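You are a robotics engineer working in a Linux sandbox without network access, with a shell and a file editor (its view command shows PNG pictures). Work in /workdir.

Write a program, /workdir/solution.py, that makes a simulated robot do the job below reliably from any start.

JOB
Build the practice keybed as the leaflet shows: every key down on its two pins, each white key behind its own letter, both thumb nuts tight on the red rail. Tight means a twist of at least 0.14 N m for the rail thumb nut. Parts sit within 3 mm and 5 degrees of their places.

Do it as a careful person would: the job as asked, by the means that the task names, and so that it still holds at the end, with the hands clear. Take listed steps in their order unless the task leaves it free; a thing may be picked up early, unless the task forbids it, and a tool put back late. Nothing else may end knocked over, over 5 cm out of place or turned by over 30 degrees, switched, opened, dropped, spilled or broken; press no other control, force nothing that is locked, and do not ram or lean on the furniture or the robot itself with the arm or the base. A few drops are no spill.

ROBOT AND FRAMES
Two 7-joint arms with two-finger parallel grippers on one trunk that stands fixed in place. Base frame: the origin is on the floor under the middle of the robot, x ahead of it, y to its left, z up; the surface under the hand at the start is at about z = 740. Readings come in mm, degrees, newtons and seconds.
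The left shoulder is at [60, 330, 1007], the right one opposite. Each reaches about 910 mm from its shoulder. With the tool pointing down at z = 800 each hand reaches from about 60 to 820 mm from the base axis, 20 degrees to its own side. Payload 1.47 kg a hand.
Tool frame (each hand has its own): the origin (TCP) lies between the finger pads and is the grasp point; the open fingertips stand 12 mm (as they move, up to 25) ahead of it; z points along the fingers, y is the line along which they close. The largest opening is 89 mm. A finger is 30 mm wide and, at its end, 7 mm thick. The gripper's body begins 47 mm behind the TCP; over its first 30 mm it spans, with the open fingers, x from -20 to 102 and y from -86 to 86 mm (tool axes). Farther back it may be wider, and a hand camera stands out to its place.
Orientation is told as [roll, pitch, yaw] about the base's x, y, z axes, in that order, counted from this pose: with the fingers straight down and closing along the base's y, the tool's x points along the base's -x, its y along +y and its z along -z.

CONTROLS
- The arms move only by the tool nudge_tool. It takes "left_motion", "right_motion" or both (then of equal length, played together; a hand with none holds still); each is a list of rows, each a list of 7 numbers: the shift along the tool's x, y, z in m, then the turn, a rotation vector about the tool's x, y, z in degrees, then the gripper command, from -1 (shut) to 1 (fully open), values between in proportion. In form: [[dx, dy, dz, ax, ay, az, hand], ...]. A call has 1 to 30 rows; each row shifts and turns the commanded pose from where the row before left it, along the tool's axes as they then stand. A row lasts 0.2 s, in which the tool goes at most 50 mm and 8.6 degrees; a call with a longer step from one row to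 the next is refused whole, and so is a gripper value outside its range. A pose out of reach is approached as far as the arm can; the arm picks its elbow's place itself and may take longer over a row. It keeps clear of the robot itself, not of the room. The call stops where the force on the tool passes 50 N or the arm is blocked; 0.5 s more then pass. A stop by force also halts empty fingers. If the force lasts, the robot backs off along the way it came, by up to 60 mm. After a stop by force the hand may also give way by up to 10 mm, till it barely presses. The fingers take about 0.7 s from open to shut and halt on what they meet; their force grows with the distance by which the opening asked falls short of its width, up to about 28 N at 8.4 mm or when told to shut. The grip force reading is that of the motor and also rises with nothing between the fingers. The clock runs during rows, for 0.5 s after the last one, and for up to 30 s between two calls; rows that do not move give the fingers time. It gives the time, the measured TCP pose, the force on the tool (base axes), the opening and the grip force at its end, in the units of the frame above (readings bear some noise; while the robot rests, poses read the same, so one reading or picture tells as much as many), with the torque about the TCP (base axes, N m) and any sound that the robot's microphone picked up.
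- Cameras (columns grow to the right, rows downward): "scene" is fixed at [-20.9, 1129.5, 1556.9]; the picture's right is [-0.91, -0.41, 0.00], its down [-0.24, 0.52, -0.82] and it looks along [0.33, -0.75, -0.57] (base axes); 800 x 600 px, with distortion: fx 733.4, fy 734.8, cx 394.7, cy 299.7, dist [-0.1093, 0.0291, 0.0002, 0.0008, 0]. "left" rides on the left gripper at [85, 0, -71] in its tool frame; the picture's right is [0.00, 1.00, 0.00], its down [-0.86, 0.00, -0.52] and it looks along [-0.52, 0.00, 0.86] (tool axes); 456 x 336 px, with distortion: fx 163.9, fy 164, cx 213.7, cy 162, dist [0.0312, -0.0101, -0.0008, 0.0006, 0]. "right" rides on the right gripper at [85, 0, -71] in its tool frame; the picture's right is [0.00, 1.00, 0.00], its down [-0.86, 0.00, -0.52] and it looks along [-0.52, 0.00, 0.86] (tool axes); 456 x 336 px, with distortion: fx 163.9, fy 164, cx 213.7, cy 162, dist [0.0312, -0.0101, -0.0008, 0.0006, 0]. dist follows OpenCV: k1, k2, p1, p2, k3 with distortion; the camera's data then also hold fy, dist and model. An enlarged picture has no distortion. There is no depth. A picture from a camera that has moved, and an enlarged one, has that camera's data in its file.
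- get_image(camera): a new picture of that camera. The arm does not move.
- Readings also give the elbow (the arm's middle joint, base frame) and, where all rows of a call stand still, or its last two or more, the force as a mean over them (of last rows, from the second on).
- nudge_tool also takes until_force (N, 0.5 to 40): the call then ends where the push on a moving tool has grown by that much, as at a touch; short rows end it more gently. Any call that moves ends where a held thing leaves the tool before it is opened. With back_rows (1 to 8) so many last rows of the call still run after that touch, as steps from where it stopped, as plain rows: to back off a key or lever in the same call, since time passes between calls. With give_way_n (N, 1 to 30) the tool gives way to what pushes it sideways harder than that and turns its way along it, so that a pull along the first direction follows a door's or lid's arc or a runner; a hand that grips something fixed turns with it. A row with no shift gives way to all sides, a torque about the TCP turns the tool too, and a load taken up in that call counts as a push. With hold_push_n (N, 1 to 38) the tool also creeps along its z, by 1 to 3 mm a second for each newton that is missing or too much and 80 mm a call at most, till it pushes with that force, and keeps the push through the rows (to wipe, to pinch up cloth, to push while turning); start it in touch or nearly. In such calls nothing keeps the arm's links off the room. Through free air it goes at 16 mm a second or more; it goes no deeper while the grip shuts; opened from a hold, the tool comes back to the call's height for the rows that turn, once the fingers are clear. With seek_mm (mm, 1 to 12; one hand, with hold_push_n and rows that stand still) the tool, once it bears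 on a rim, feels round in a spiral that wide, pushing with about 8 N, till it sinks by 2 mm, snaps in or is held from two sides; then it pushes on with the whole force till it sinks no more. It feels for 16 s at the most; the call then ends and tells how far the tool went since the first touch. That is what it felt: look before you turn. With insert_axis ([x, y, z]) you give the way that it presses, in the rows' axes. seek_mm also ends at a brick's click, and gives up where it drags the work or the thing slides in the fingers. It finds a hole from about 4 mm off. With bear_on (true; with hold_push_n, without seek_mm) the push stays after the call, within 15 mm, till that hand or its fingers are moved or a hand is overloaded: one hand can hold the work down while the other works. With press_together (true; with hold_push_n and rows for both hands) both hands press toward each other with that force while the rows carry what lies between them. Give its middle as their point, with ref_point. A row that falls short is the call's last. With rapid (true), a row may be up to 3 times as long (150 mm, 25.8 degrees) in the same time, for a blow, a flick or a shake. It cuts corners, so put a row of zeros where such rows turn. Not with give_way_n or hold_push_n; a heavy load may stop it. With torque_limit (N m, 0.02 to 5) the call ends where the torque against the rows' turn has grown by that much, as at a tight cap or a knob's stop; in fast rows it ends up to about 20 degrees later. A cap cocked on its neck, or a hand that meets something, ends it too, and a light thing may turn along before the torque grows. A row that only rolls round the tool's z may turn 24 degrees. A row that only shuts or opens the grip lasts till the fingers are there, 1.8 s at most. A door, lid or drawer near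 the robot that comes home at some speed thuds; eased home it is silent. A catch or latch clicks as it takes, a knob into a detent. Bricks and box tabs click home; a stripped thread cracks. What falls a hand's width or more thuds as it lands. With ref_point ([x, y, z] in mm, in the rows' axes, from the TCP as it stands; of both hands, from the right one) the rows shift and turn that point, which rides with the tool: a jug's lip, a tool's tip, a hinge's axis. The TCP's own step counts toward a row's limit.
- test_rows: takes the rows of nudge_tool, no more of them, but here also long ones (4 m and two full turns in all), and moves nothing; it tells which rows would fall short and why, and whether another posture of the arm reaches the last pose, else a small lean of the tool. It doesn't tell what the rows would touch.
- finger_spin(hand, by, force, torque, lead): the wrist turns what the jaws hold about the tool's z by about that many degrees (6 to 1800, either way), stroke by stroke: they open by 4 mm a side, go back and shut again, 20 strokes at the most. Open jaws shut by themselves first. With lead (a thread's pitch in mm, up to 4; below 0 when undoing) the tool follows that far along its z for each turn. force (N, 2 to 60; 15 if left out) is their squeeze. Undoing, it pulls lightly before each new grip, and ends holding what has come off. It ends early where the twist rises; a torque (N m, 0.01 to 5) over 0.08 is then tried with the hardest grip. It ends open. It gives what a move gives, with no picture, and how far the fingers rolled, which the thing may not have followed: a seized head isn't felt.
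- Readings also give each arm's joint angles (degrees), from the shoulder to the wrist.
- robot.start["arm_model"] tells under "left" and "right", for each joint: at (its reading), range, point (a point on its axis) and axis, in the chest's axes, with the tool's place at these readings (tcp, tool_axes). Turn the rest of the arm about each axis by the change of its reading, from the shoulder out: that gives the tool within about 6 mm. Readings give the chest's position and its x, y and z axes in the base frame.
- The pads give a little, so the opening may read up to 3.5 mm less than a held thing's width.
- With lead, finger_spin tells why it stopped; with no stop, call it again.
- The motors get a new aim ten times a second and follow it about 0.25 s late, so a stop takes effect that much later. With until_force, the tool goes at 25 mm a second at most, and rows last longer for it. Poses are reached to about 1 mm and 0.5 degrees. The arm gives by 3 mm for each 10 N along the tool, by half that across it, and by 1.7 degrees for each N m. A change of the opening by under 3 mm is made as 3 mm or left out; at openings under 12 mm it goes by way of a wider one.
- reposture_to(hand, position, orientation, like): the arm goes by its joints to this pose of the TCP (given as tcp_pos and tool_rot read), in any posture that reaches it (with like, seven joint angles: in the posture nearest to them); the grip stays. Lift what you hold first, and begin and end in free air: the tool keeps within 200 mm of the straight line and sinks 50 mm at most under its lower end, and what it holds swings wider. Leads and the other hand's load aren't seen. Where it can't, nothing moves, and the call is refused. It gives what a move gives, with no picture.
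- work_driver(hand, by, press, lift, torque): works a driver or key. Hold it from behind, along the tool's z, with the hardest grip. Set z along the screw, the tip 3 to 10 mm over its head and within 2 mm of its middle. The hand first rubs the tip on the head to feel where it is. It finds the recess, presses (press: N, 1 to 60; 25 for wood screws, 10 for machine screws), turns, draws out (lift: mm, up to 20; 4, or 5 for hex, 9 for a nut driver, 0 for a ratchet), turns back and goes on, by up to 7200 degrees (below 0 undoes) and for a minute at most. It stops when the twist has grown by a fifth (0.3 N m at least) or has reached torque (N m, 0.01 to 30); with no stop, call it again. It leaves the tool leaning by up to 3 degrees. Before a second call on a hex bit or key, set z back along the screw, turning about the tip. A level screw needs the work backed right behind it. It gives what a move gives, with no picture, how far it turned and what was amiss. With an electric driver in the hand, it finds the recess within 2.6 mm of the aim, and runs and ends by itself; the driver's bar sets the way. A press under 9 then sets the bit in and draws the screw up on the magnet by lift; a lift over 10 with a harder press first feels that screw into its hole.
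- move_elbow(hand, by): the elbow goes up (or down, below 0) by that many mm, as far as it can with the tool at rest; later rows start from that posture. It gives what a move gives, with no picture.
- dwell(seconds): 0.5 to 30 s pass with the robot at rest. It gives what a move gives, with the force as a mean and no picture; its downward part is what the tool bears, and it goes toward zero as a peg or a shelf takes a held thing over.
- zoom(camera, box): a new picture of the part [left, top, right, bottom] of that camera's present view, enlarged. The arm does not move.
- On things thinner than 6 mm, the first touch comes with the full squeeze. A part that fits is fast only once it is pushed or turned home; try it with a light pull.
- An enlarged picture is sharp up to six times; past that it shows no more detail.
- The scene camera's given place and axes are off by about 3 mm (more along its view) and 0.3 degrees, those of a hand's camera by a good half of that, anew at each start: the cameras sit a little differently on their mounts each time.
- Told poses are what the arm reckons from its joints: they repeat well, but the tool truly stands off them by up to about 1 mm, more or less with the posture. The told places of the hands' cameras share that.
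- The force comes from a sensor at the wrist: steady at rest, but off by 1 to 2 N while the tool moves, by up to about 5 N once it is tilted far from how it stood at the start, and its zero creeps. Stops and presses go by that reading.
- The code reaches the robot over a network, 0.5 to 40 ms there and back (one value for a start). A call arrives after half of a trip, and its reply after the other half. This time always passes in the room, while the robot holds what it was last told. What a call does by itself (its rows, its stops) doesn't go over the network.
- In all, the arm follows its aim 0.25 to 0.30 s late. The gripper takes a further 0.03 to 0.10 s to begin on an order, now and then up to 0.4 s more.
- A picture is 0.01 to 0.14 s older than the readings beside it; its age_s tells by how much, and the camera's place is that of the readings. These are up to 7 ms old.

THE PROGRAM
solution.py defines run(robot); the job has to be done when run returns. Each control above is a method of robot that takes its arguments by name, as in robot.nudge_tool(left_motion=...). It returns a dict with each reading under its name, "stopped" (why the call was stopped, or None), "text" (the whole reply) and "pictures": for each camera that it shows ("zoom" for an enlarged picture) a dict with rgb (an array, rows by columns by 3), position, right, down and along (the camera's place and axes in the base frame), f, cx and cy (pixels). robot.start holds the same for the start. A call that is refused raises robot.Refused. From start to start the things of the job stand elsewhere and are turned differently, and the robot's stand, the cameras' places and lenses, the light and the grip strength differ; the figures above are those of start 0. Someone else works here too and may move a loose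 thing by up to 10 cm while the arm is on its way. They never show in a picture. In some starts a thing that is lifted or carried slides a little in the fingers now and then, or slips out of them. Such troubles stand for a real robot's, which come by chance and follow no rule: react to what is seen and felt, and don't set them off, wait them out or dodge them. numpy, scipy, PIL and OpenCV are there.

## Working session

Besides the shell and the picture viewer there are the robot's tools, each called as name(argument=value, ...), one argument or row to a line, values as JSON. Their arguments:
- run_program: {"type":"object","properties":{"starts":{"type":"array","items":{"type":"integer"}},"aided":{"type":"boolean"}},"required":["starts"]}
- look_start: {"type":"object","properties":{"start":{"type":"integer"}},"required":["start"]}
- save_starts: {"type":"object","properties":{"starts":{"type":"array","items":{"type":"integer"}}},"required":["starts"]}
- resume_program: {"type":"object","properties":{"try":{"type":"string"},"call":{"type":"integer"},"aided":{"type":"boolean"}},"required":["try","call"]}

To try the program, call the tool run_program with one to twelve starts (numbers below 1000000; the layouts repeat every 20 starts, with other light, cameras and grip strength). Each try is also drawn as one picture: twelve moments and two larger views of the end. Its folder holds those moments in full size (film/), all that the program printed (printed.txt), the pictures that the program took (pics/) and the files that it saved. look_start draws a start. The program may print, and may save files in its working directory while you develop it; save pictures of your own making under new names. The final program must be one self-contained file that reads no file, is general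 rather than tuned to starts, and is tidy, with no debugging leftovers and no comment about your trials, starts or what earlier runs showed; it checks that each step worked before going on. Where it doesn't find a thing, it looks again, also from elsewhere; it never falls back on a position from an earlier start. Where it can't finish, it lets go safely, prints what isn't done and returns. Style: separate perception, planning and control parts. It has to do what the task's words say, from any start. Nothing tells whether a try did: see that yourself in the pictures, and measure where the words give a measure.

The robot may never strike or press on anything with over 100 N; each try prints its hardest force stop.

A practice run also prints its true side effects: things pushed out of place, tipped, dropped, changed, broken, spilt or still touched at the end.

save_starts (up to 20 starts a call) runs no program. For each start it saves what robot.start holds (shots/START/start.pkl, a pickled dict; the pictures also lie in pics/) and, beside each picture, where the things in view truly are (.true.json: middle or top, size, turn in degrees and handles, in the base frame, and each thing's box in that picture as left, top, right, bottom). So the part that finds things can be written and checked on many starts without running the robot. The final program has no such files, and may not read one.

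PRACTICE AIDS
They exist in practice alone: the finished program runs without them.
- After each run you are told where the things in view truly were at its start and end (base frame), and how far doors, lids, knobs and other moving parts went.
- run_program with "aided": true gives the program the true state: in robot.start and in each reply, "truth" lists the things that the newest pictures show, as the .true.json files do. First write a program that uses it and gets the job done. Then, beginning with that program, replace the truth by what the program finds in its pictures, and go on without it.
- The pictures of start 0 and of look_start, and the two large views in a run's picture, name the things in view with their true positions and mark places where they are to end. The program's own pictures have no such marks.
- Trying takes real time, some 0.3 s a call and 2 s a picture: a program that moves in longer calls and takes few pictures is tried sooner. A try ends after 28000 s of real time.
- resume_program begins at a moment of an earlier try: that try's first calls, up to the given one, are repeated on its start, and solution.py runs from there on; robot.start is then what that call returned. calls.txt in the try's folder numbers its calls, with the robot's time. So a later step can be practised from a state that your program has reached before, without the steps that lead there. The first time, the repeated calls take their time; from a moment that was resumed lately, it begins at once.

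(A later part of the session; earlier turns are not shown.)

```bash
cd /workdir && cat src/10_geometry* src/20_parts*
```

```text
"""Builds the practice keybed: white keys, sharps, cheek blocks, red rail and thumb nuts.

Lengths are in mm and angles in degrees. Poses are 4x4 matrices. A part's own axes have x along
its length (toward the rear of the keybed), z up and the origin in the middle of its underside.
A hand's axes have the origin at the TCP, z back along the fingers and the camera on the -x side.
"""
from dataclasses import dataclass
from itertools import pairwise, product

import cv2
import numpy as np
from scipy.ndimage import maximum_filter1d
from scipy.spatial.transform import Rotation


# ======================================================================================
# Geometry
# ======================================================================================

def pose(x=0.0, y=0.0, z=0.0, yaw=0.0, pitch=0.0, roll=0.0):
    matrix = np.eye(4)
    matrix[:3, :3] = Rotation.from_euler("xyz", [roll, pitch, yaw], degrees=True).as_matrix()
    matrix[:3, 3] = x, y, z
    return matrix


def inverse(matrix):
    return np.linalg.inv(matrix)


def carry(matrix, points):
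    return np.asarray(points, float) @ matrix[:3, :3].T + matrix[:3, 3]


def shifted(matrix, x=0.0, y=0.0, z=0.0):
    """The same pose, moved along the base's axes."""
    return pose(x, y, z) @ matrix


def at_height(matrix, z):
    return shifted(matrix, z=z - matrix[2, 3])


def heading(matrix):
    return np.degrees(np.arctan2(matrix[1, 0], matrix[0, 0]))


def tilt(matrix):
    return np.degrees(np.arccos(np.clip(matrix[2, 2], -1, 1)))


def levelled(matrix):
    return pose(*matrix[:3, 3], yaw=heading(matrix))


def twist_pose(twist):
    """The pose for a shift and a rotation vector."""
    matrix = np.eye(4)
    matrix[:3, :3] = Rotation.from_rotvec(twist[3:], degrees=True).as_matrix()
    matrix[:3, 3] = twist[:3]
    return matrix


def twist_between(first, second):
    """The shift and rotation vector, in the first pose's axes, that lead to the second."""
    step = inverse(first) @ second
    return np.r_[step[:3, 3], Rotation.from_matrix(step[:3, :3]).as_rotvec(degrees=True)]


def distance(first, second):
    return np.linalg.norm(first[:3, 3] - second[:3, 3])


def angle(first, second):
    return np.linalg.norm(twist_between(first, second)[3:])


def unit(vectors):
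    return vectors / np.maximum(np.linalg.norm(vectors, axis=-1, keepdims=True), 1e-9)


class Solid:
    """A union of boxes, each with a pose and half its size."""

    def __init__(self, poses=(), halves=()):
        self.poses = np.reshape(poses, (-1, 4, 4))
        self.halves = np.reshape(halves, (-1, 3))

    @classmethod
    def box(cls, x, y, z):
        bounds = np.array([x, y, z], float)
        return cls([pose(*bounds.mean(axis=1))], [np.ptp(bounds, axis=1) / 2])

    def __add__(self, other):
        return Solid(np.r_[self.poses, other.poses], np.r_[self.halves, other.halves])

    def placed(self, matrix):
        return Solid(matrix @ self.poses, self.halves)

    def _local(self, points):
        return (points[None] - self.poses[:, None, :3, 3]) @ self.poses[:, :3, :3]

    def points(self, step=np.inf):
        """The boxes' corners, and points that fill them this far apart."""
        grids = [list(product(*(np.linspace(-h, h, int(2 * h / step) + 2) for h in half)))
                 for half in self.halves]
        return np.vstack([carry(matrix, grid) for matrix, grid in zip(self.poses, grids)])

    def gap(self, points):
        """The least distance of the points from the solid; below zero if one is inside."""
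        beyond = np.abs(self._local(points)) - self.halves[:, None]
        gaps = np.linalg.norm(np.maximum(beyond, 0), axis=2) + np.minimum(beyond.max(axis=2), 0)
        return gaps.min(initial=np.inf)

    def hides(self, eye, points):
        """Which of the points cannot be seen from the eye."""
        start = self._local(eye[None])
        ray = self._local(points) - start + 1e-9
        half = self.halves[:, None] - 0.2
        near, far = (-half - start) / ray, (half - start) / ray
        enter, leave = np.minimum(near, far).max(axis=2), np.maximum(near, far).min(axis=2)
        return ((enter < leave) & (enter < 1) & (leave > 0)).any(axis=0)


# ======================================================================================
# The things: their shapes, and their seats as the leaflet shows them
# ======================================================================================

# Paints: a stretch of chroma (log red/green, log green/blue), its width, and log lightness.
PAINTS = {
    "ivory": ((0.02, 0.04), (0.08, 0.21), 0.075, (4.55, 9.0)),
    "wood": ((0.12, 0.32), (0.25, 0.60), 0.07, (3.5, 9.0)),
    "black": ((0.04, 0.12), (0.19, 0.24), 0.075, (0.0, 4.85)),
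    "brown": ((0.24, 0.24), (0.43, 0.52), 0.07, (0.0, 4.95)),
    "brass": ((0.10, 0.60), (0.50, 1.60), 0.17, (3.6, 9.0)),
    "red": ((0.62, 0.16), (1.35, 0.31), 0.16, (0.0, 9.0)),
    "orange": ((0.42, 0.58), (0.67, 1.25), 0.14, (3.8, 9.0)),
    "yellow": ((0.13, 0.75), (0.22, 1.80), 0.13, (3.9, 9.0)),
    "green": ((-0.22, 0.45), (-0.75, 0.90), 0.15, (0.0, 9.0)),
    "teal": ((-0.38, 0.14), (-1.00, 0.16), 0.15, (0.0, 9.0)),
    "blue": ((-0.07, -0.24), (-0.35, -0.75), 0.14, (0.0, 9.0)),
    "purple": ((0.32, -0.22), (0.68, -0.60), 0.15, (0.0, 9.0)),
    "rubber": ((0.00, 0.00), (0.01, 0.01), 0.40, (0.0, 3.9)),
}
PAINT_NAMES = [*PAINTS, "hole"]
MAT_CHROMA = np.array([-0.05, 0.0])


class Shape:
    """Marks along the borders of a thing's faces, and the solid that it fills.

    A mark holds its point, the border's direction, the face's normal and the way across the face.
    """

    def __init__(self, marks=(), paints=(), solid=None):
        self.marks = np.reshape(marks, (-1, 4, 3))
        self.paints = np.array(paints, int)
        self.solid = solid or Solid()

    def __add__(self, other):
        return Shape(np.r_[self.marks, other.marks], np.r_[self.paints, other.paints],
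                     self.solid + other.solid)

    def without(self, x, z=None):
        """The shape without the marks of the borders that run across it at this place."""
        point = self.marks[:, 0]
        kept = ~np.isclose(point[:, 0], x)
        if z is not None:
            kept |= ~np.isclose(point[:, 2], z)
        return Shape(self.marks[kept], self.paints[kept], self.solid)

    def placed(self, matrix):
        marks = self.marks @ matrix[:3, :3].T
        marks[:, 0] += matrix[:3, 3]
        return Shape(marks, self.paints, self.solid.placed(matrix))


def face(corners, paint):
    """A flat face; its corners run anticlockwise as seen from outside."""
    starts = np.array(corners, float)
    sides = np.roll(starts, -1, axis=0) - starts
    normal = unit(np.cross(starts, sides).sum(axis=0))
    marks = []
    for start, side in zip(starts, sides):
        length = np.linalg.norm(side)
        if length < 1.5:
            continue
        along = side / length
        inward = np.cross(normal, along)
        count = int(2.4 * np.sqrt(length))
        for point in start + np.outer(np.linspace(0, 1, count + 2)[1:-1], side):
            share = (point - starts) @ along / (sides @ along + 1e-9)
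            across = (starts + share[:, None] * sides - point) @ inward
            depth = across[(share >= 0) & (share <= 1) & (across > 0.1)].min()
            marks.append([point, along, normal, inward * depth])
    return Shape(marks, [PAINT_NAMES.index(paint)] * len(marks))


def disc(centre, radius, paint, band=None, facing=1):
    """A round face that looks up or down; its paint reaches in from the rim by the band."""
    turns = np.linspace(0, 2 * np.pi, max(12, int(radius * 2.5)), endpoint=False)
    outward = np.c_[np.cos(turns), np.sin(turns), 0 * turns]
    normal = np.tile([0.0, 0.0, facing], (len(turns), 1))
    marks = [centre + radius * outward, np.cross(normal, outward), normal,
             -outward * (band or 2 * radius)]
    return Shape(np.stack(marks, axis=1), [PAINT_NAMES.index(paint)] * len(turns))


def rectangle(x, y):
    return [(x[0], y[0]), (x[1], y[0]), (x[1], y[1]), (x[0], y[1])]


def lid(outline, z, paint):
    return face([(*corner, z) for corner in outline], paint)


def walls(outline, z, paint):
    ends = zip(outline, outline[1:] + outline[:1])
    return sum((face([(*a, z[0]), (*b, z[0]), (*b, z[1]), (*a, z[1])], paint)
                for a, b in ends if np.hypot(a[0] - b[0], a[1] - b[1]) > 1.5), Shape())


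def filled(x, y, z):
    return Shape(solid=Solid.box(x, y, z))


def cuboid(x, y, z, paint):
    outline = rectangle(x, y)
    return (lid(outline, z[1], paint) + walls(outline, z, paint) + lid(outline[::-1], z[0], paint)
            + filled(x, y, z))


def pin_slot(x, y):
    outline = rectangle((x - 3.3, x + 3.3), (y - 2.15, y + 2.15))
    return lid(outline, KEY_HEIGHT, "hole") + lid(outline[::-1], 0, "hole")


def bores(spacing, radius, height):
    return sum((disc((x, 0, z), radius, "hole", facing=1 if z else -1)
                for x in (-spacing, spacing) for z in (0, height)), Shape())


KEY_PITCH, KEY_GAP, KEY_HEIGHT = 23.5, 1.2, 18.0
BOARD_TOP, FELT_TOP, KEY_SEAT = 17.0, 23.0, 24.0
FRONT_PIN_TOP, REAR_PIN_TOP, STUD_TOP = 33.5, 48.0, 73.0
STUD_X, STUD_Y = 68.5, 108.5
FELT_X = -39.5, 2.6, STUD_X
BLOCK_HEIGHT, RAIL_HEIGHT, NUT_HEIGHT = 34.0, 12.0, 14.0
THREAD_PITCH, THREAD_LENGTH = 1.0, 6.0
NOTES = [("low C", "red"), ("D", "orange"), ("E", "yellow"), ("F", "green"),
         ("G", "teal"), ("A", "blue"), ("B", "purple"), ("high C", "red")]
# The thirteen tails: five share the width of C to E, seven that of F to B, and high C has its own.
TAIL_BORDERS = KEY_PITCH * np.r_[np.linspace(4, 1, 6), np.linspace(1, -3, 8)[1:], -4]
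WHITE_TAILS, SHARP_TAILS = (0, 2, 4, 5, 7, 9, 11, 12), (1, 3, 6, 8, 10)


def note_y(index):
    return (3.5 - index) * KEY_PITCH


def tail_span(index):
    return TAIL_BORDERS[index + 1] + KEY_GAP / 2, TAIL_BORDERS[index] - KEY_GAP / 2


def white_key_shape(tail, colour):
    head, (right, left), z = (KEY_PITCH - KEY_GAP) / 2, tail, (0, KEY_HEIGHT)

    def outline(end):
        right_notch = [(-24, -head), (-24, right)] if right > 1 - head else []
        left_notch = [(-24, left), (-24, head)] if left < head - 1 else []
        return [(-70, -head), *right_notch, (end, right), (end, left), *left_notch, (-70, head)]

    veneer = (lid(outline(42), z[1], "ivory")
              + walls(outline(42), (z[1] - 2.2, z[1]), "ivory").without(-70).without(42)
              + walls(rectangle((-70, -68), (-head, head)), z, "ivory").without(-68))
    return (veneer + lid(rectangle((42, 70), tail), z[1], "wood")
            + walls(outline(70), z, "wood").without(-70)
            + lid(outline(70)[::-1], 0, "wood") + pin_slot(58, np.mean(tail))
            + disc((-56, 0, z[1]), 8.5, colour, band=4) + disc((-39, 0, z[1]), 3.45, colour)
            + filled((-70, -24), (-head, head), z) + filled((-25, 70), tail, z))


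def sharp_shape():
    width, z, top = (-6.1, 6.1), (0, KEY_HEIGHT), 28.7
    base = rectangle((-46, 46), width)
    foot = [(*corner, z[1]) for corner in rectangle((-45, 18), (-5.9, 5.9))]
    crown = [(*corner, top) for corner in rectangle((-41.3, 17.8), (-5.7, 5.7))]
    cap = sum((face([foot[i - 1], foot[i], crown[i], crown[i - 1]], "black") for i in range(4)),
              face(crown, "black"))
    return (cap.without(-41.3) + walls(base, z, "wood").without(-46, z[1])
            + lid(rectangle((18, 46), width), z[1], "wood")
            + lid(base[::-1], 0, "wood") + pin_slot(34.1, 0)
            + filled((-46, 46), width, z) + filled((-41.3, 17.8), (-5.7, 5.7), (17, top)))


def nut_shape():
    core = Solid.box((-10.8, 10.8), (-4.4, 4.4), (0, NUT_HEIGHT))
    return (disc((0, 0, NUT_HEIGHT), 11.7, "brass", band=8) + disc((0, 0, NUT_HEIGHT), 3.35, "hole")
            + Shape(solid=sum((core.placed(pose(yaw=45 * i)) for i in range(4)), Solid())))


def frame_shape():
    board = rectangle((-83.3, 83.3), (-123.4, 123.4))
    shape = lid(board, BOARD_TOP, "wood") + filled((-84, 84), (-124, 124), (0, BOARD_TOP))
    shape += lid(rectangle((-82, -62), (-94, 94)), BOARD_TOP + 0.4, "ivory")
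    for index, (_, colour) in enumerate(NOTES):
        shape += disc((-72, note_y(index), BOARD_TOP + 0.4), 8.55, colour, band=4)
    for x, half in zip(FELT_X, (9.8, 9.7, 10.2)):
        span = (x - half, x + half), (-93.8, 93.8)
        shape += lid(rectangle(*span), FELT_TOP, "red") + filled(*span, (0, FELT_TOP))
    for y in (-STUD_Y, STUD_Y):
        shape += filled((STUD_X - 3, STUD_X + 3), (y - 3, y + 3), (0, STUD_TOP))
    return shape


def pins_solid():
    tails = [np.mean(tail_span(slot)) for slot in range(len(TAIL_BORDERS) - 1)]
    pins = ([(FELT_X[0], note_y(index), FRONT_PIN_TOP) for index in range(len(NOTES))]
            + [(FELT_X[1], tails[slot], FRONT_PIN_TOP) for slot in SHARP_TAILS]
            + [(FELT_X[2], y, REAR_PIN_TOP) for y in tails])
    return sum((Solid.box((x - 1.6, x + 1.6), (y - 1.6, y + 1.6), (FELT_TOP, top))
                for x, y, top in pins), Solid())


def leaflet_shape():
    sheet = face([(0, 210, 0), (0, -210, 0), (0, -210, 297), (0, 210, 297)], "ivory")
    return (sheet + filled((0, 30), (-210, 210), (0, 297))).placed(pose(z=2, pitch=27))


@dataclass(eq=False)
class Hold:
    """A grip on a part."""
    place: np.ndarray    # the hand's pose in the part's axes
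    width: float         # between the fingers


@dataclass(eq=False)
class Kind:
    """A kind of part, and where the fingers hold it to seat it."""
    name: str
    shape: Shape
    grip_x: float
    depth: float         # how far the fingertips reach down from the top
    period: float = 360  # the turn after which it looks the same; below 360, also upside down
    count: int = 1

    def __post_init__(self):
        self.points = self.shape.solid.points(step=5)
        self.length = np.ptp(self.points[:, 0])

    def resting(self, roll):
        """Its pose when it lies at this roll, on and about the origin."""
        _, y, z = carry(pose(roll=roll), self.points).T
        return pose(0, -(y.max() + y.min()) / 2, -z.min(), roll=roll)

    def hold(self, roll=0, x=None, yaw=0):
        """A grip from above while it lies at this roll."""
        x, rest = self.grip_x if x is None else x, self.resting(roll)
        points = carry(rest, self.points)
        _, y, z = points[np.abs(points[:, 0] - x) < FINGER_BREADTH / 2].T
        tips = max(z.max() - self.depth, 2.5)
        y = y[z > tips]
        hand = pose(x, (y.max() + y.min()) / 2, tips + FINGERTIP, yaw=yaw)
        return Hold(inverse(rest) @ hand, np.ptp(y))

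    def alike(self, place):
        """The poses that cannot be told from this one."""
        return [place @ pose(yaw=yaw) for yaw in range(0, 360, max(self.period, 45))]


@dataclass(eq=False)
class Step:
    """One part of the build, with its seat in the frame's axes."""
    name: str
    kind: Kind
    seat: np.ndarray
    lead: float          # how far above the seat the part meets its first pin or stud
    floor: float         # the height on the frame down to which there is room for the fingertips


SHARP = Kind("sharp", sharp_shape(), -4, 14.0, count=5)
BLOCK = Kind("cheek block", cuboid((-69.7, 69.7), (-12.8, 12.8), (0, BLOCK_HEIGHT), "brown")
             + bores(58, 3.9, BLOCK_HEIGHT), 0, 12.0, period=180, count=2)
RAIL = Kind("rail", cuboid((-120.8, 120.8), (-10.0, 10.0), (0, RAIL_HEIGHT), "red")
            + bores(STUD_Y, 3.6, RAIL_HEIGHT), -15, 9.5, period=180)
NUT = Kind("thumb nut", nut_shape(), 0, 10.5, period=15, count=2)
FRAME, PINS, LEAFLET = frame_shape(), pins_solid(), leaflet_shape()


def build_steps():
    steps, key_lead, key_top = [], REAR_PIN_TOP - KEY_SEAT, KEY_SEAT + KEY_HEIGHT
    for index, ((note, colour), slot) in enumerate(zip(NOTES, WHITE_TAILS)):
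        shape = white_key_shape(np.array(tail_span(slot)) - note_y(index), colour)
        # A key whose tail abuts the one before is held by its top: a finger lands on that one.
        depth, floor = (7.0, key_top - 1) if slot - 1 in WHITE_TAILS else (13.0, FRONT_PIN_TOP + 1.8)
        steps.append(Step(f"{note} key", Kind(f"{note} key", shape, -4, depth),
                          pose(10.5, note_y(index), KEY_SEAT), key_lead, floor))
    steps += [Step(f"{note} sharp", SHARP, pose(34.5, np.mean(tail_span(slot)), KEY_SEAT),
                   key_lead, key_top + 1) for note, slot in zip("CDFGA", SHARP_TAILS)]
    sides = (("left", STUD_Y), ("right", -STUD_Y))
    rail_z, nut_z = BOARD_TOP + BLOCK_HEIGHT, BOARD_TOP + BLOCK_HEIGHT + RAIL_HEIGHT
    steps += [Step(f"{side} cheek block", BLOCK, pose(10.5, y, BOARD_TOP),
                   STUD_TOP - BOARD_TOP, key_top + 2) for side, y in sides]
    steps.append(Step("rail", RAIL, pose(STUD_X, 0, rail_z, yaw=90), STUD_TOP - rail_z, rail_z + 2.2))
    steps += [Step(f"{side} thumb nut", NUT, pose(STUD_X, y, nut_z), STUD_TOP - nut_z,
                   nut_z + THREAD_LENGTH + 2) for side, y in sides]
    return steps


STEPS = build_steps()
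KINDS = list(dict.fromkeys(step.kind for step in STEPS))
FINGERTIP, FINGER_BREADTH, FULL_OPENING = 25.0, 31.0, 88.8


def open_fingers_shape():
    """The pads and the near flanks of the fully open fingers, in the hand's axes."""
    x, y = FINGER_BREADTH / 2, FULL_OPENING / 2
    left = (face([(-x, y, -11), (x, y, -11), (x, y, 23), (-x, y, 23)], "rubber")
            + face([(-x, y + 6.6, -9.5), (-x, y, -9.5), (-x, y, 1), (-x, y + 6.6, 1)], "rubber"))
    mirrored = left.marks * (1, -1, 1) * np.array([[1], [-1], [1], [1]])
    return left + Shape(mirrored, left.paints)


def gripper_solid(opening):
    """The fingers, their links, the gripper's body and the wrist, in the hand's axes."""
    inner = opening / 2
    finger = (Solid.box((-16, 16), (inner, inner + 7), (-FINGERTIP, 16))
              + Solid.box((-16, 16), (inner + 7, inner + 13.5), (-16, 16))
              + Solid.box((-18, 18), (inner + 2, inner + 22), (14, 32))
              + Solid.box((-18, 18), (inner + 4, 52 + 0.75 * inner), (32, 50)))
    return (finger + finger.placed(pose(yaw=180))
            + Solid.box((-27, 27), (-52, 52), (47, 150))
            + Solid.box((27, 56), (-25, 25), (82, 120))
            + Solid.box((-50, 50), (-50, 50), (150, 280)))


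def hand_solid(opening):
    """The gripper with its camera."""
    return Solid.box((-112, -27), (-25, 25), (73, 110)) + gripper_solid(opening)
```

```bash
cd /workdir && cat src/30_perception*
```

```text
# ======================================================================================
# Perception
# ======================================================================================

def chroma_and_light(rgb, blur):
    red, green, blue = cv2.split(np.log(cv2.GaussianBlur(rgb.astype(np.float32), (0, 0), blur) + 8))
    return np.stack([red - green, green - blue]), (red + green + blue) / 3


def colour_cast(rgb):
    """How far the mat's colour in this picture is from its true one; None without a mat."""
    chroma, light = chroma_and_light(rgb, 1.5)
    chroma, centre = chroma[:, (light > 4.0) & (light < 5.1)].T, MAT_CHROMA
    for radius in (0.11, 0.09, 0.07, 0.06):
        near = chroma[np.linalg.norm(chroma - centre, axis=1) < radius]
        if len(near) < 0.05 * light.size:
            return None
        centre = np.median(near, axis=0)
    return centre - MAT_CHROMA


class View:
    """A pinhole picture with its camera's place, and what stands between it and the room."""

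    def __init__(self, rgb, valid, eye, axes, focal, centre, own_hand, cast):
        self.rgb = rgb.astype(np.float32)
        self.valid = cv2.erode(valid.astype(np.uint8), np.ones((7, 7)), borderValue=0)
        self.eye, self.axes, self.focal, self.centre = eye, axes, focal, centre
        self.own_hand = own_hand
        self._chroma, self._light = chroma_and_light(rgb, 0.7)
        if cast is not None:
            self._chroma -= cast[:, None, None]
        self._paints = {}

    def project(self, points):
        local = (points - self.eye) @ self.axes.T
        return self.centre + self.focal * local[..., :2] / np.maximum(local[..., 2:], 1e-3)

    @staticmethod
    def sample(image, pixels):
        grid = np.clip(pixels, -9, 9999).astype(np.float32).reshape(len(pixels), -1, 2)
        values = cv2.remap(image, grid, None, cv2.INTER_LINEAR)
        return values.reshape(pixels.shape[:-1] + image.shape[2:])

    def shows(self, points):
        return self.sample(self.valid, self.project(points)) > 0

    def paint(self, index):
        """For each pixel, from 0 to 1, how well it fits that paint."""
        if index not in self._paints:
            self._paints[index] = (self._match(PAINT_NAMES[index]) * self.valid).astype(np.float32)
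        return self._paints[index]

    def _match(self, name):
        if name == "hole":
            around = cv2.morphologyEx(self._light, cv2.MORPH_CLOSE, np.ones((25, 25)))
            return (np.clip((around - self._light - 0.15) / 0.25, 0, 1)
                    * np.clip((4.9 - self._light) / 0.4, 0, 1))
        (u0, v0), (u1, v1), width, (darkest, lightest) = PAINTS[name]
        u, v, du, dv = self._chroma[0] - u0, self._chroma[1] - v0, u1 - u0, v1 - v0
        share = np.clip((u * du + v * dv) / (du * du + dv * dv), 0, 1)
        miss = ((u - share * du) ** 2 + (v - share * dv) ** 2) / width ** 2
        miss += (np.maximum(np.maximum(darkest - self._light, self._light - lightest), 0) / 0.2) ** 2
        match = 1 / (1 + miss * miss)
        if name == "brass":
            return np.maximum(match, np.clip((self._light - 5.3) / 0.12, 0, 1))
        return match


class Camera:
    """A hand's camera. Windows are [left, top, right, bottom] in tangents from its axis."""

    def __init__(self, robot, side):
        self.robot, self.side = robot, side
        self.cast, self.offset = None, np.zeros(3)
        lens = (robot.start.get("pictures") or {}).get(side)
        lens = lens or robot.get_image(camera=side)["pictures"][side]
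        self.size = np.array(lens["rgb"].shape[1::-1], float)
        self.focal, self.middle = lens["f"], np.array([lens["cx"], lens["cy"]])
        self.distortion = [*lens.get("dist", (0, 0))[1::-1], 1]

    def _tiles(self, low, high, zoom):
        tile, half = self.size / self.focal / zoom, self.size / zoom / 2
        counts = np.maximum(1, np.ceil(((high - low) / tile - 0.1) / 0.92)).astype(int)
        rows = [np.linspace(a + 0.48 * t, b - 0.48 * t, n) if n > 1 else [(a + b) / 2]
                for a, b, t, n in zip(low, high, tile, counts)]
        for aim in np.array(list(product(*rows))):
            pixel = self.middle + self.focal * aim * np.polyval(self.distortion, aim @ aim)
            pixel = np.clip(pixel, half, self.size - half)
            box = [int(round(edge)) for edge in (*(pixel - half), *(pixel + half))]
            yield self.robot.zoom(camera=self.side, box=box)["pictures"]["zoom"]

    def view(self, window, zoom, own_hand):
        """Joins enlarged pictures into one view of the window."""
        low = np.maximum(window[:2], -self.middle / self.focal)
        high = np.minimum(window[2:], (self.size - self.middle) / self.focal)
        focal = self.focal * zoom
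        canvas = tuple(((high - low) * focal).astype(int))
        total, weight, places = 0.0, 0.0, []
        for picture in self._tiles(low, high, zoom):
            scale, centre = focal / picture["f"], np.array([picture["cx"], picture["cy"]])
            warp = np.c_[np.eye(2) * scale, -low * focal - scale * centre]
            ramps = [np.minimum(np.minimum(np.arange(n), np.arange(n)[::-1]), 12)
                     for n in picture["rgb"].shape[:2]]
            feather = cv2.warpAffine(np.outer(*ramps).astype(np.float32), warp, canvas)
            total += feather[..., None] * cv2.warpAffine(
                picture["rgb"].astype(np.float32), warp, canvas,
                flags=cv2.INTER_CUBIC, borderMode=cv2.BORDER_REPLICATE)
            weight += feather
            places.append([picture[key] for key in ("position", "right", "down", "along")])
        eye, *axes = np.mean(places, axis=0)
        rgb = np.clip(total / np.maximum(weight, 1e-6)[..., None], 0, 255)
        if self.cast is None:
            self.cast = colour_cast(rgb)
        return View(rgb, weight > 0, eye + self.offset @ axes, np.array(axes), focal, -low * focal,
                    own_hand, self.cast)

    def calibrate(self, hand):
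        """Finds how the camera sits on its mount from the open fingers; False if they don't show."""
        view = self.view((-0.65, -0.1, 0.65, 0.7), 2.1, Solid())
        fingers = fit([view], open_fingers_shape(), hand, (3, 3, 3, 0.1, 0.1, 0.1))
        if fingers.quality > POSSIBLE:
            self.offset += view.axes @ (hand - fingers.place)[:3, 3]
        return fingers.quality > POSSIBLE


class Outline:
    """The marks of a shape that a view shows at a pose, and the evidence for borders near them."""

    STEP = 0.5

    def __init__(self, view, shape, place, cover, reach, limit=700):
        self.view = view
        marks = shape.placed(place).marks
        point, _, normal, across = marks.transpose(1, 0, 2)
        frontal = (normal * unit(view.eye - point)).sum(axis=1)
        chosen = np.flatnonzero((frontal > 0.12) & view.shows(point))
        self.shown = len(chosen) / max((frontal > 0.12).sum(), 1)
        if len(chosen) > 3 * limit:
            chosen = chosen[np.linspace(0, len(chosen) - 1, 3 * limit).astype(int)]
        point, along, normal, across = marks[chosen].transpose(1, 0, 2)
        pixel = view.project(point)
        tangent = unit(view.project(point + 0.1 * along) - pixel)
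        inward = np.c_[tangent[:, 1], -tangent[:, 0]]
        breadth = ((view.project(point + across) - pixel) * inward).sum(axis=1)
        solid = view.own_hand + cover + shape.solid.placed(place)
        seen = (breadth > 2.5) & ~solid.hides(view.eye, point + 0.1 * normal)
        seen &= ~solid.hides(view.eye, point + 0.1 * normal + 1.5 * unit(across))
        self.count = seen.sum()
        if not self.count:
            return
        self.paints, self.frontal = shape.paints[chosen][seen], frontal[chosen][seen]
        self.groups = 2 * self.paints + (np.abs(shape.marks[chosen][seen, 1, 0]) < 0.7)
        self.offsets = np.arange(-reach, reach + 0.1, self.STEP)
        self._read(pixel[seen], inward[seen], tangent[seen], breadth[seen])
        self._linearise(shape.marks[chosen][seen, 0], place, pixel[seen], inward[seen])

    def _read(self, pixel, inward, tangent, breadth):
        view = self.view
        line = pixel[:, None] + self.offsets[:, None] * inward[:, None]

        def colours(offset):
            return sum(view.sample(view.rgb, line + offset * inward[:, None] + aside * tangent[:, None])
                       for aside in (-1, 0, 1)) / 3

        inner, outer = colours(0.75), colours(-0.75)
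        self.slope = np.linalg.norm(inner - outer, axis=2)
        contrast = self.slope / (np.linalg.norm(inner + outer, axis=2) / 2 + 30)
        step = (np.clip(breadth / 2, 1.5, 3)[:, None] * inward)[:, None]
        self.inside, outside = np.zeros((2, *contrast.shape))
        for paint in np.unique(self.paints):
            rows = self.paints == paint
            self.inside[rows] = view.sample(view.paint(paint), (line + step)[rows])
            outside[rows] = view.sample(view.paint(paint), (line - step)[rows])
        peak = self.slope >= maximum_filter1d(self.slope, 5, axis=1)
        peak[:, [0, -1]] = False
        peak &= view.sample(view.valid, line) > 0
        self.evidence = (peak * contrast ** 2 / (contrast ** 2 + 0.07 ** 2)
                         * (0.1 + 0.9 * self.inside) * (1 - 0.5 * outside))

    def _linearise(self, local, place, pixel, inward):
        """How far each mark moves across its border for each part of a twist."""
        moves = [self.view.project(carry(place @ twist_pose(axis * 0.01), local)) - pixel
                 for axis in np.eye(6)]
        self.jacobian = np.stack([(move * inward).sum(axis=1) for move in moves], axis=1) / 0.01

    def borders(self):
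        """The offset of the likeliest border at each mark, and its evidence."""
        rows = np.arange(self.count)
        nearness = 1 / (1 + (self.offsets / self.offsets[-1]) ** 2)
        best = np.clip((self.evidence * nearness).argmax(axis=1), 1, len(self.offsets) - 2)
        before, peak, after = (self.slope[rows, best + k] for k in (-1, 0, 1))
        fraction = np.clip((before - after) / (2 * (before - 2 * peak + after) - 1e-6), -0.5, 0.5)
        return self.offsets[best] + self.STEP * fraction, self.evidence[rows, best]


@dataclass
class Fit:
    place: np.ndarray
    quality: float = 0.0   # from 0 to 1: how well paints and borders agree with the pictures
    shown: float = 0.0     # the share of its marks that lie within a picture


def outlines(views, shape, place, cover, reach):
    found = (Outline(view, shape, place, cover, reach) for view in views)
    return [outline for outline in found if outline.count >= 8]


def rough_twist(found, spread):
    """Draws twists from a narrowing cloud, for the one that lays most marks on borders."""
    jacobian = np.vstack([outline.jacobian for outline in found])
    groups = np.concatenate([outline.groups for outline in found])
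    weights = 1 / np.sqrt(np.bincount(groups)[groups])
    evidence = np.vstack([outline.evidence for outline in found]) * weights[:, None] / weights.sum()
    stride = len(groups) // 300 + 1
    jacobian, evidence = jacobian[::stride], evidence[::stride] * stride
    rows, middle = np.arange(len(evidence)), evidence.shape[1] // 2
    draws = np.random.default_rng(0).standard_normal((500, 6))
    draws[0] = 0
    mean, root = np.zeros(6), np.diag(spread)
    for blur in (5, 4, 3, 2.5, 2, 1.5, 1):
        span = int(blur / Outline.STEP) * 2
        table = np.max([np.roll(evidence, k, axis=1) * (1 - abs(k) / (span + 1))
                        for k in range(-span, span + 1)], axis=0)
        table[:, [0, -1]] = 0
        twists = mean + draws @ root.T
        cells = np.rint(twists @ jacobian.T / Outline.STEP).astype(int) + middle
        scores = table[rows, np.clip(cells, 0, 2 * middle)].sum(axis=1)
        elite = twists[np.argsort(0.004 * ((twists / spread) ** 2).sum(axis=1) - scores)[:30]]
        mean = elite[0]
        root = np.linalg.cholesky(1.3 * np.cov(elite.T) + np.diag((0.03 * spread) ** 2))
    return mean


def fine_twist(found, drift, spread):
    """Robust least squares of the borders' offsets, held near the expected pose by the spread."""
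    jacobian = np.vstack([outline.jacobian for outline in found])
    offset, evidence = np.hstack([outline.borders() for outline in found])
    twist, prior = np.zeros(6), 1 / spread ** 2
    for scale in (2.0, 1.2, 0.8, 0.6, 0.5):
        weight = evidence / (1 + ((offset - jacobian @ twist) / scale) ** 2) ** 2
        twist = np.linalg.solve(jacobian.T * weight @ jacobian + np.diag(prior),
                                jacobian.T @ (weight * offset) - prior * drift)
    return twist


def judge(found):
    """The agreement of paints and borders; each paint has a say, lengthwise and crosswise."""
    groups = np.concatenate([outline.groups for outline in found])
    support = []
    for outline in found:
        near = np.abs(outline.offsets) <= 1.1
        support.append(0.7 * np.minimum(1, 1.6 * outline.evidence[:, near].max(axis=1))
                       + 0.3 * outline.inside[:, near].mean(axis=1))
    weights = np.concatenate([outline.frontal for outline in found]) ** 2
    totals = np.bincount(groups, weights)
    means = np.bincount(groups, weights * np.concatenate(support)) / (totals + 1e-9)
    return np.exp(np.average(np.log(means + 0.01), weights=np.minimum(totals, 25)))


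def fit(views, shape, expected, spread, cover=Solid()):
    """Finds a shape near its expected pose; the spread is along and about the shape's own axes."""
    spread = np.array(spread, float)
    found = outlines(views, shape, expected, cover, 1)
    if not found:
        return Fit(expected)
    blur = max(np.percentile(np.linalg.norm(o.jacobian * spread, axis=1), 80) for o in found)
    found = outlines(views, shape, expected, cover, int(np.clip(2.5 * blur, 6, 45)))
    place = expected @ twist_pose(rough_twist(found, spread))
    for reach in (5, 3, 2):
        found = outlines(views, shape, place, cover, reach)
        if not found:
            return Fit(expected)
        place = place @ twist_pose(fine_twist(found, twist_between(expected, place), spread))
    found = outlines(views, shape, place, cover, 2)
    if not found:
        return Fit(expected)
    return Fit(place, judge(found), max(outline.shown for outline in found))


class Scanner:
    """Slides the upward faces of a shape over a view, at every turn, to propose where it lies."""

    CELL, RANGE, MARGIN = 2.5, 380.0, 64

    def __init__(self, view, level):
        self.view, self.level, self._layers = view, level, {}
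        cells = np.arange(-self.RANGE, self.RANGE + 1, self.CELL)
        ahead = view.eye + view.axes[2] * 0.4 * (view.eye[2] - level)
        grid = np.stack(np.meshgrid(ahead[0] + cells, ahead[1] + cells, level, indexing="ij"), -1)[:, :, 0]
        x, y, height, width = np.array(cv2.boundingRect(view.shows(grid).astype(np.uint8)))[[1, 0, 3, 2]]
        self.grid = grid[x:x + height, y:y + width]

    def _layer(self, paint, z, inside):
        key = paint, z, inside
        if key not in self._layers:
            layer = self.view.sample(self.view.paint(paint), self.view.project(self.grid + (0, 0, z)))
            if inside:
                layer = (layer + cv2.dilate(layer, np.ones((3, 3)))) / 2
            padding = (self.MARGIN + 1, self.MARGIN + 1), (0, self.MARGIN)
            self._layers[key] = np.pad(layer, padding).ravel()
        return self._layers[key]

    def _probes(self, shape):
        """Points that should show a face's paint, and points beside the face that should not."""
        upward = shape.marks[:, 2, 2] > 0.8
        paints = np.unique(shape.paints[upward])
        for paint in paints:
            marks = shape.marks[upward & (shape.paints == paint)]
            marks = marks[np.linspace(0, len(marks), min(len(marks) // 6 + 3, 16),
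                                      endpoint=False).astype(int)]
            for point, _, _, across in marks:
                depth = np.linalg.norm(across)
                for offset, sign in ((min(depth / 2, 5), 1.0), (-5, -0.6)):
                    weight = 1000 * sign / len(marks) / len(paints)
                    layer = self._layer(paint, round(point[2]), sign > 0)
                    yield (point + across / depth * offset)[:2], (layer * weight).astype(np.int16)

    def proposals(self, shape, period, count):
        """The best few poses, each with its score."""
        if not self.grid.size:
            return []
        points, layers = zip(*self._probes(shape))
        rows, columns = self.grid.shape[:2]
        stride = columns + self.MARGIN
        best, turn = np.zeros((2, rows * stride), np.int16)
        for yaw in range(0, int(period), 3):
            total = np.zeros_like(best)
            cells = np.rint(np.array(points) @ pose(yaw=yaw)[:2, :2].T / self.CELL).astype(int)
            for start, layer in zip((cells[:, 0] + self.MARGIN + 1) * stride + cells[:, 1], layers):
                total += layer[start:start + total.size]
            turn[total > best] = yaw
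            np.maximum(best, total, out=best)
        best, turn = (values.reshape(rows, stride)[:, :columns].copy() for values in (best, turn))
        places, least = [], max(350, 0.6 * best.max())
        while len(places) < count and best.max() > least:
            i, j = np.unravel_index(best.argmax(), best.shape)
            places.append((best[i, j], pose(*self.grid[i, j], yaw=turn[i, j])))
            cv2.circle(best, (int(j), int(i)), 4, 0, -1)
        return places


FLAT, ASKEW = (3, 3, 0.6, 0.2, 0.2, 2), (5, 5, 7, 9, 7, 4)
POSSIBLE, LIKELY, PLAIN, SURE = 0.42, 0.52, 0.6, 0.66


@dataclass(eq=False)
class Item:
    """A loose part as it was last seen."""
    kind: Kind
    place: np.ndarray
    trust: float

    @property
    def solid(self):
        return self.kind.shape.solid.placed(self.place)

    @property
    def roll(self):
        """The quarter turn about its length that it lies at."""
        return 90 * round(np.degrees(np.arctan2(self.place[2, 1], self.place[2, 2])) / 90) % 360

    def overlaps(self, solid):
        core = Solid(self.solid.poses, 0.4 * self.solid.halves)
        return solid.gap(core.points(step=10)) < -1


def fit_either(view, shape, usual, unusual, cover=Solid()):
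    """Fits a shape for two cases, each a pose and a spread; the second has to be clearly better."""
    best = fit([view], shape, *usual, cover)
    if best.quality < 0.88:
        place, spread = unusual
        other = fit([view], shape, place, spread, cover)
        other = fit([view], shape, other.place, np.array(spread) / 2, cover)
        if other.quality > best.quality + 0.06:
            return other
    return best


def examine(view, kind, place, level, cover):
    """Fits a loose part near a pose: as lying flat at that level, or else askew on something."""
    rest = kind.resting(Item(kind, place, 0).roll)
    start = place @ inverse(rest)
    flat = at_height(levelled(start), level)
    best = fit_either(view, kind.shape.placed(rest), (flat, FLAT), (start, ASKEW), cover)
    return Item(kind, best.place @ rest, best.quality * min(1.0, 0.4 + 0.7 * best.shown))


def distinct(items):
    """The items without those that overlap a more trusted one."""
    kept = []
    for item in sorted(items, key=lambda item: -item.trust):
        if not any(item.overlaps(other.solid) or other.overlaps(item.solid) for other in kept):
            kept.append(item)
    return kept


def detect(view, kinds, levels, cover, rolls=(0,)):
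    """The parts of these kinds that lie in the view, at one of these heights and rolls."""
    proposals, items = [], []
    for level in levels:
        scanner = Scanner(view, level)
        for kind, roll in product(kinds, rolls):
            if roll < kind.period:
                rest = kind.resting(roll)
                found = scanner.proposals(kind.shape.placed(rest), kind.period, 3 * kind.count)
                proposals += [(Item(kind, place @ rest, score), level) for score, place in found]
    for proposal, level in sorted(proposals, key=lambda pair: -pair[0].trust):
        if not proposal.overlaps(sum((item.solid for item in items if item.trust > 0.8), cover)):
            items.append(examine(view, proposal.kind, proposal.place, level, cover))
    return distinct(item for item in items if item.trust > LIKELY and not item.overlaps(cover))


def detect_frame(view, shape, level):
    """The likeliest fit of the frame, with what is built on it, anywhere in the view."""
    proposals = Scanner(view, level).proposals(shape, 360, 3)
    fits = [fit([view], shape, place, (4, 4, 5, 0.3, 0.3, 2)) for _, place in proposals]
    return max(fits, key=lambda found: found.quality * found.shown, default=Fit(pose()))


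def find_held(view, kind, hand, expected):
    """Fits a part in the hand, where it sits as expected or else has slid and pitched."""
    pads = hand @ pose(z=kind.depth / 2 - FINGERTIP)
    inside = inverse(pads) @ expected
    found = fit_either(view, kind.shape.placed(inside), (pads, (0.8, 0.7, 0.5, 0.3, 0.15, 0.3)),
                       (pads, (5, 0.7, 4, 0.3, 6, 0.3)))
    return Fit(found.place @ inside, found.quality)


def displacement(kind, first, second):
    """How far apart any point of a part is between two poses."""
    return min(np.linalg.norm(carry(place, kind.points) - carry(second, kind.points), axis=1).max()
               for place in kind.alike(first))


class Scene:
    """What has been seen on the bench."""

    TABLE, MAT = 740.0, 12.0

    def __init__(self):
        self.frame, self.leaflet = None, Solid()
        self.built = []   # the steps that are done
        self.loose = []   # the parts that are still to be fitted
        self.spots = []   # where parts lay flat on the mat at first

    @property
    def level(self):
        return self.TABLE + self.MAT if self.frame is None else self.frame[2, 3]

    @property
    def assembly(self):
        return sum((step.kind.shape.placed(step.seat) for step in self.built), FRAME)

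    @property
    def fixed(self):
        """The solid of the frame with all that is built on it."""
        return Solid() if self.frame is None else self.assembly.solid.placed(self.frame)

    def seat(self, step):
        return self.frame @ step.seat

    def miss(self, step, item):
        """How far a part is from the step's seat."""
        return displacement(step.kind, item.place, self.seat(step))

    def height(self, step, place):
        """How far a pose is above the step's seat."""
        return (inverse(self.seat(step)) @ place)[2, 3]

    def standing(self, without=None):
        pins = Solid() if self.frame is None else PINS.placed(self.frame)
        return sum((item.solid for item in self.loose if item is not without), self.fixed + pins)

    def is_borne(self, item):
        """Whether a part at this pose would rest on the bench or on something that stands there."""
        points = carry(item.place, item.kind.points)
        lowest, may_be_off_mat = points[:, 2].min() - self.level, self.fixed.gap(points) > 80
        if lowest < 6:
            return lowest > -6 - self.MAT * may_be_off_mat
        return self.standing(without=item).gap(points) < 6

    def items(self, kind):
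        return [item for item in self.loose if item.kind is kind]

    def wanted(self, kind):
        return kind.count - sum(step.kind is kind for step in self.built)

    def missing(self):
        return [kind for kind in KINDS
                if sum(item.trust > SURE for item in self.items(kind)) < self.wanted(kind)]

    def next_items(self, kind):
        """The parts of that kind to choose from: first those that lie on top of something."""
        astray = [item for item in self.items(kind) if item.trust > PLAIN
                  and carry(item.place, kind.points)[:, 2].max() > self.level + 44]
        return astray or self.items(kind)

    def find_frame(self, view, cover=Solid()):
        """Updates the frame's pose; False if the view doesn't show it well."""
        found = Fit(pose())
        if self.frame is not None:
            found = fit([view], self.assembly, levelled(self.frame), (2, 2, 2, 0.2, 0.2, 0.7), cover)
        if found.quality < POSSIBLE:
            found = detect_frame(view, self.assembly, self.level)
        if found.quality < POSSIBLE or found.shown < 0.2:
            return False
        self.frame = found.place
        return True

    def find_leaflet(self, views):
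        """Fits the leaflet, which stands close behind the frame."""
        behind = levelled(self.frame) @ pose(x=131)
        found = fit(views, LEAFLET, behind, (20, 25, 1, 0.3, 1.5, 4))
        found = fit(views, LEAFLET, found.place, (4, 6, 1, 0.3, 1.5, 1))
        self.leaflet = LEAFLET.solid.placed(found.place if found.quality > LIKELY else behind)

    def admit(self, found):
        ranked = distinct([*self.loose, *found])
        self.loose = [item for kind in KINDS for item in
                      [item for item in ranked if item.kind is kind][:self.wanted(kind)]]

    def find_parts(self, view, kinds):
        """Adds the parts of these kinds that stand upright on the mat."""
        self.admit(filter(self.is_borne, detect(view, kinds, [self.level], self.fixed)))

    def strays(self, view, kind):
        """What may be a fallen part of that kind, on any side and at any height; the likeliest first."""
        levels = self.level + np.array([0, -self.MAT, 20, 40])
        found = detect(view, [kind], levels, self.fixed, (0, 30, 90, 180, 270, 330))
        found = [item for item in found if item.trust > SURE and self.is_borne(item)]
        return [item for item in distinct(self.loose + found) if item in found]

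    def note_spots(self):
        self.spots = [Item(item.kind, item.place, item.trust) for item in self.loose
                      if tilt(item.place) < 1 and abs(item.place[2, 3] - self.level) < 3]

    def refresh(self, view, item):
        """Updates a loose part from a close view, or forgets it if it isn't there."""
        seen = examine(view, item.kind, item.place, self.level, self.standing(without=item))
        item.place, item.trust = seen.place, seen.trust
        if seen.trust < PLAIN:
            self.loose.remove(item)
        return seen.trust >= PLAIN

    def review(self, view):
        """Updates all the loose parts that lie in plain sight."""
        for item in list(self.loose):
            points = carry(item.place, item.kind.points[::7])
            if (view.shows(points) & ~view.own_hand.hides(view.eye, points)).all():
                self.refresh(view, item)

    def find_seated(self, view, step):
        """The part of this step as it sits on the frame."""
        others = sum((done.kind.shape.solid.placed(done.seat)
                      for done in self.built if done is not step), FRAME.solid).placed(self.frame)
        seat = self.seat(step)
        found = fit_either(view, step.kind.shape, (seat, (1, 1, 0.5, 0.3, 0.2, 0.7)),
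                           (seat @ pose(z=6), (2, 2, 7, 3, 7, 2)), others)
        return Item(step.kind, found.place, found.quality)
```

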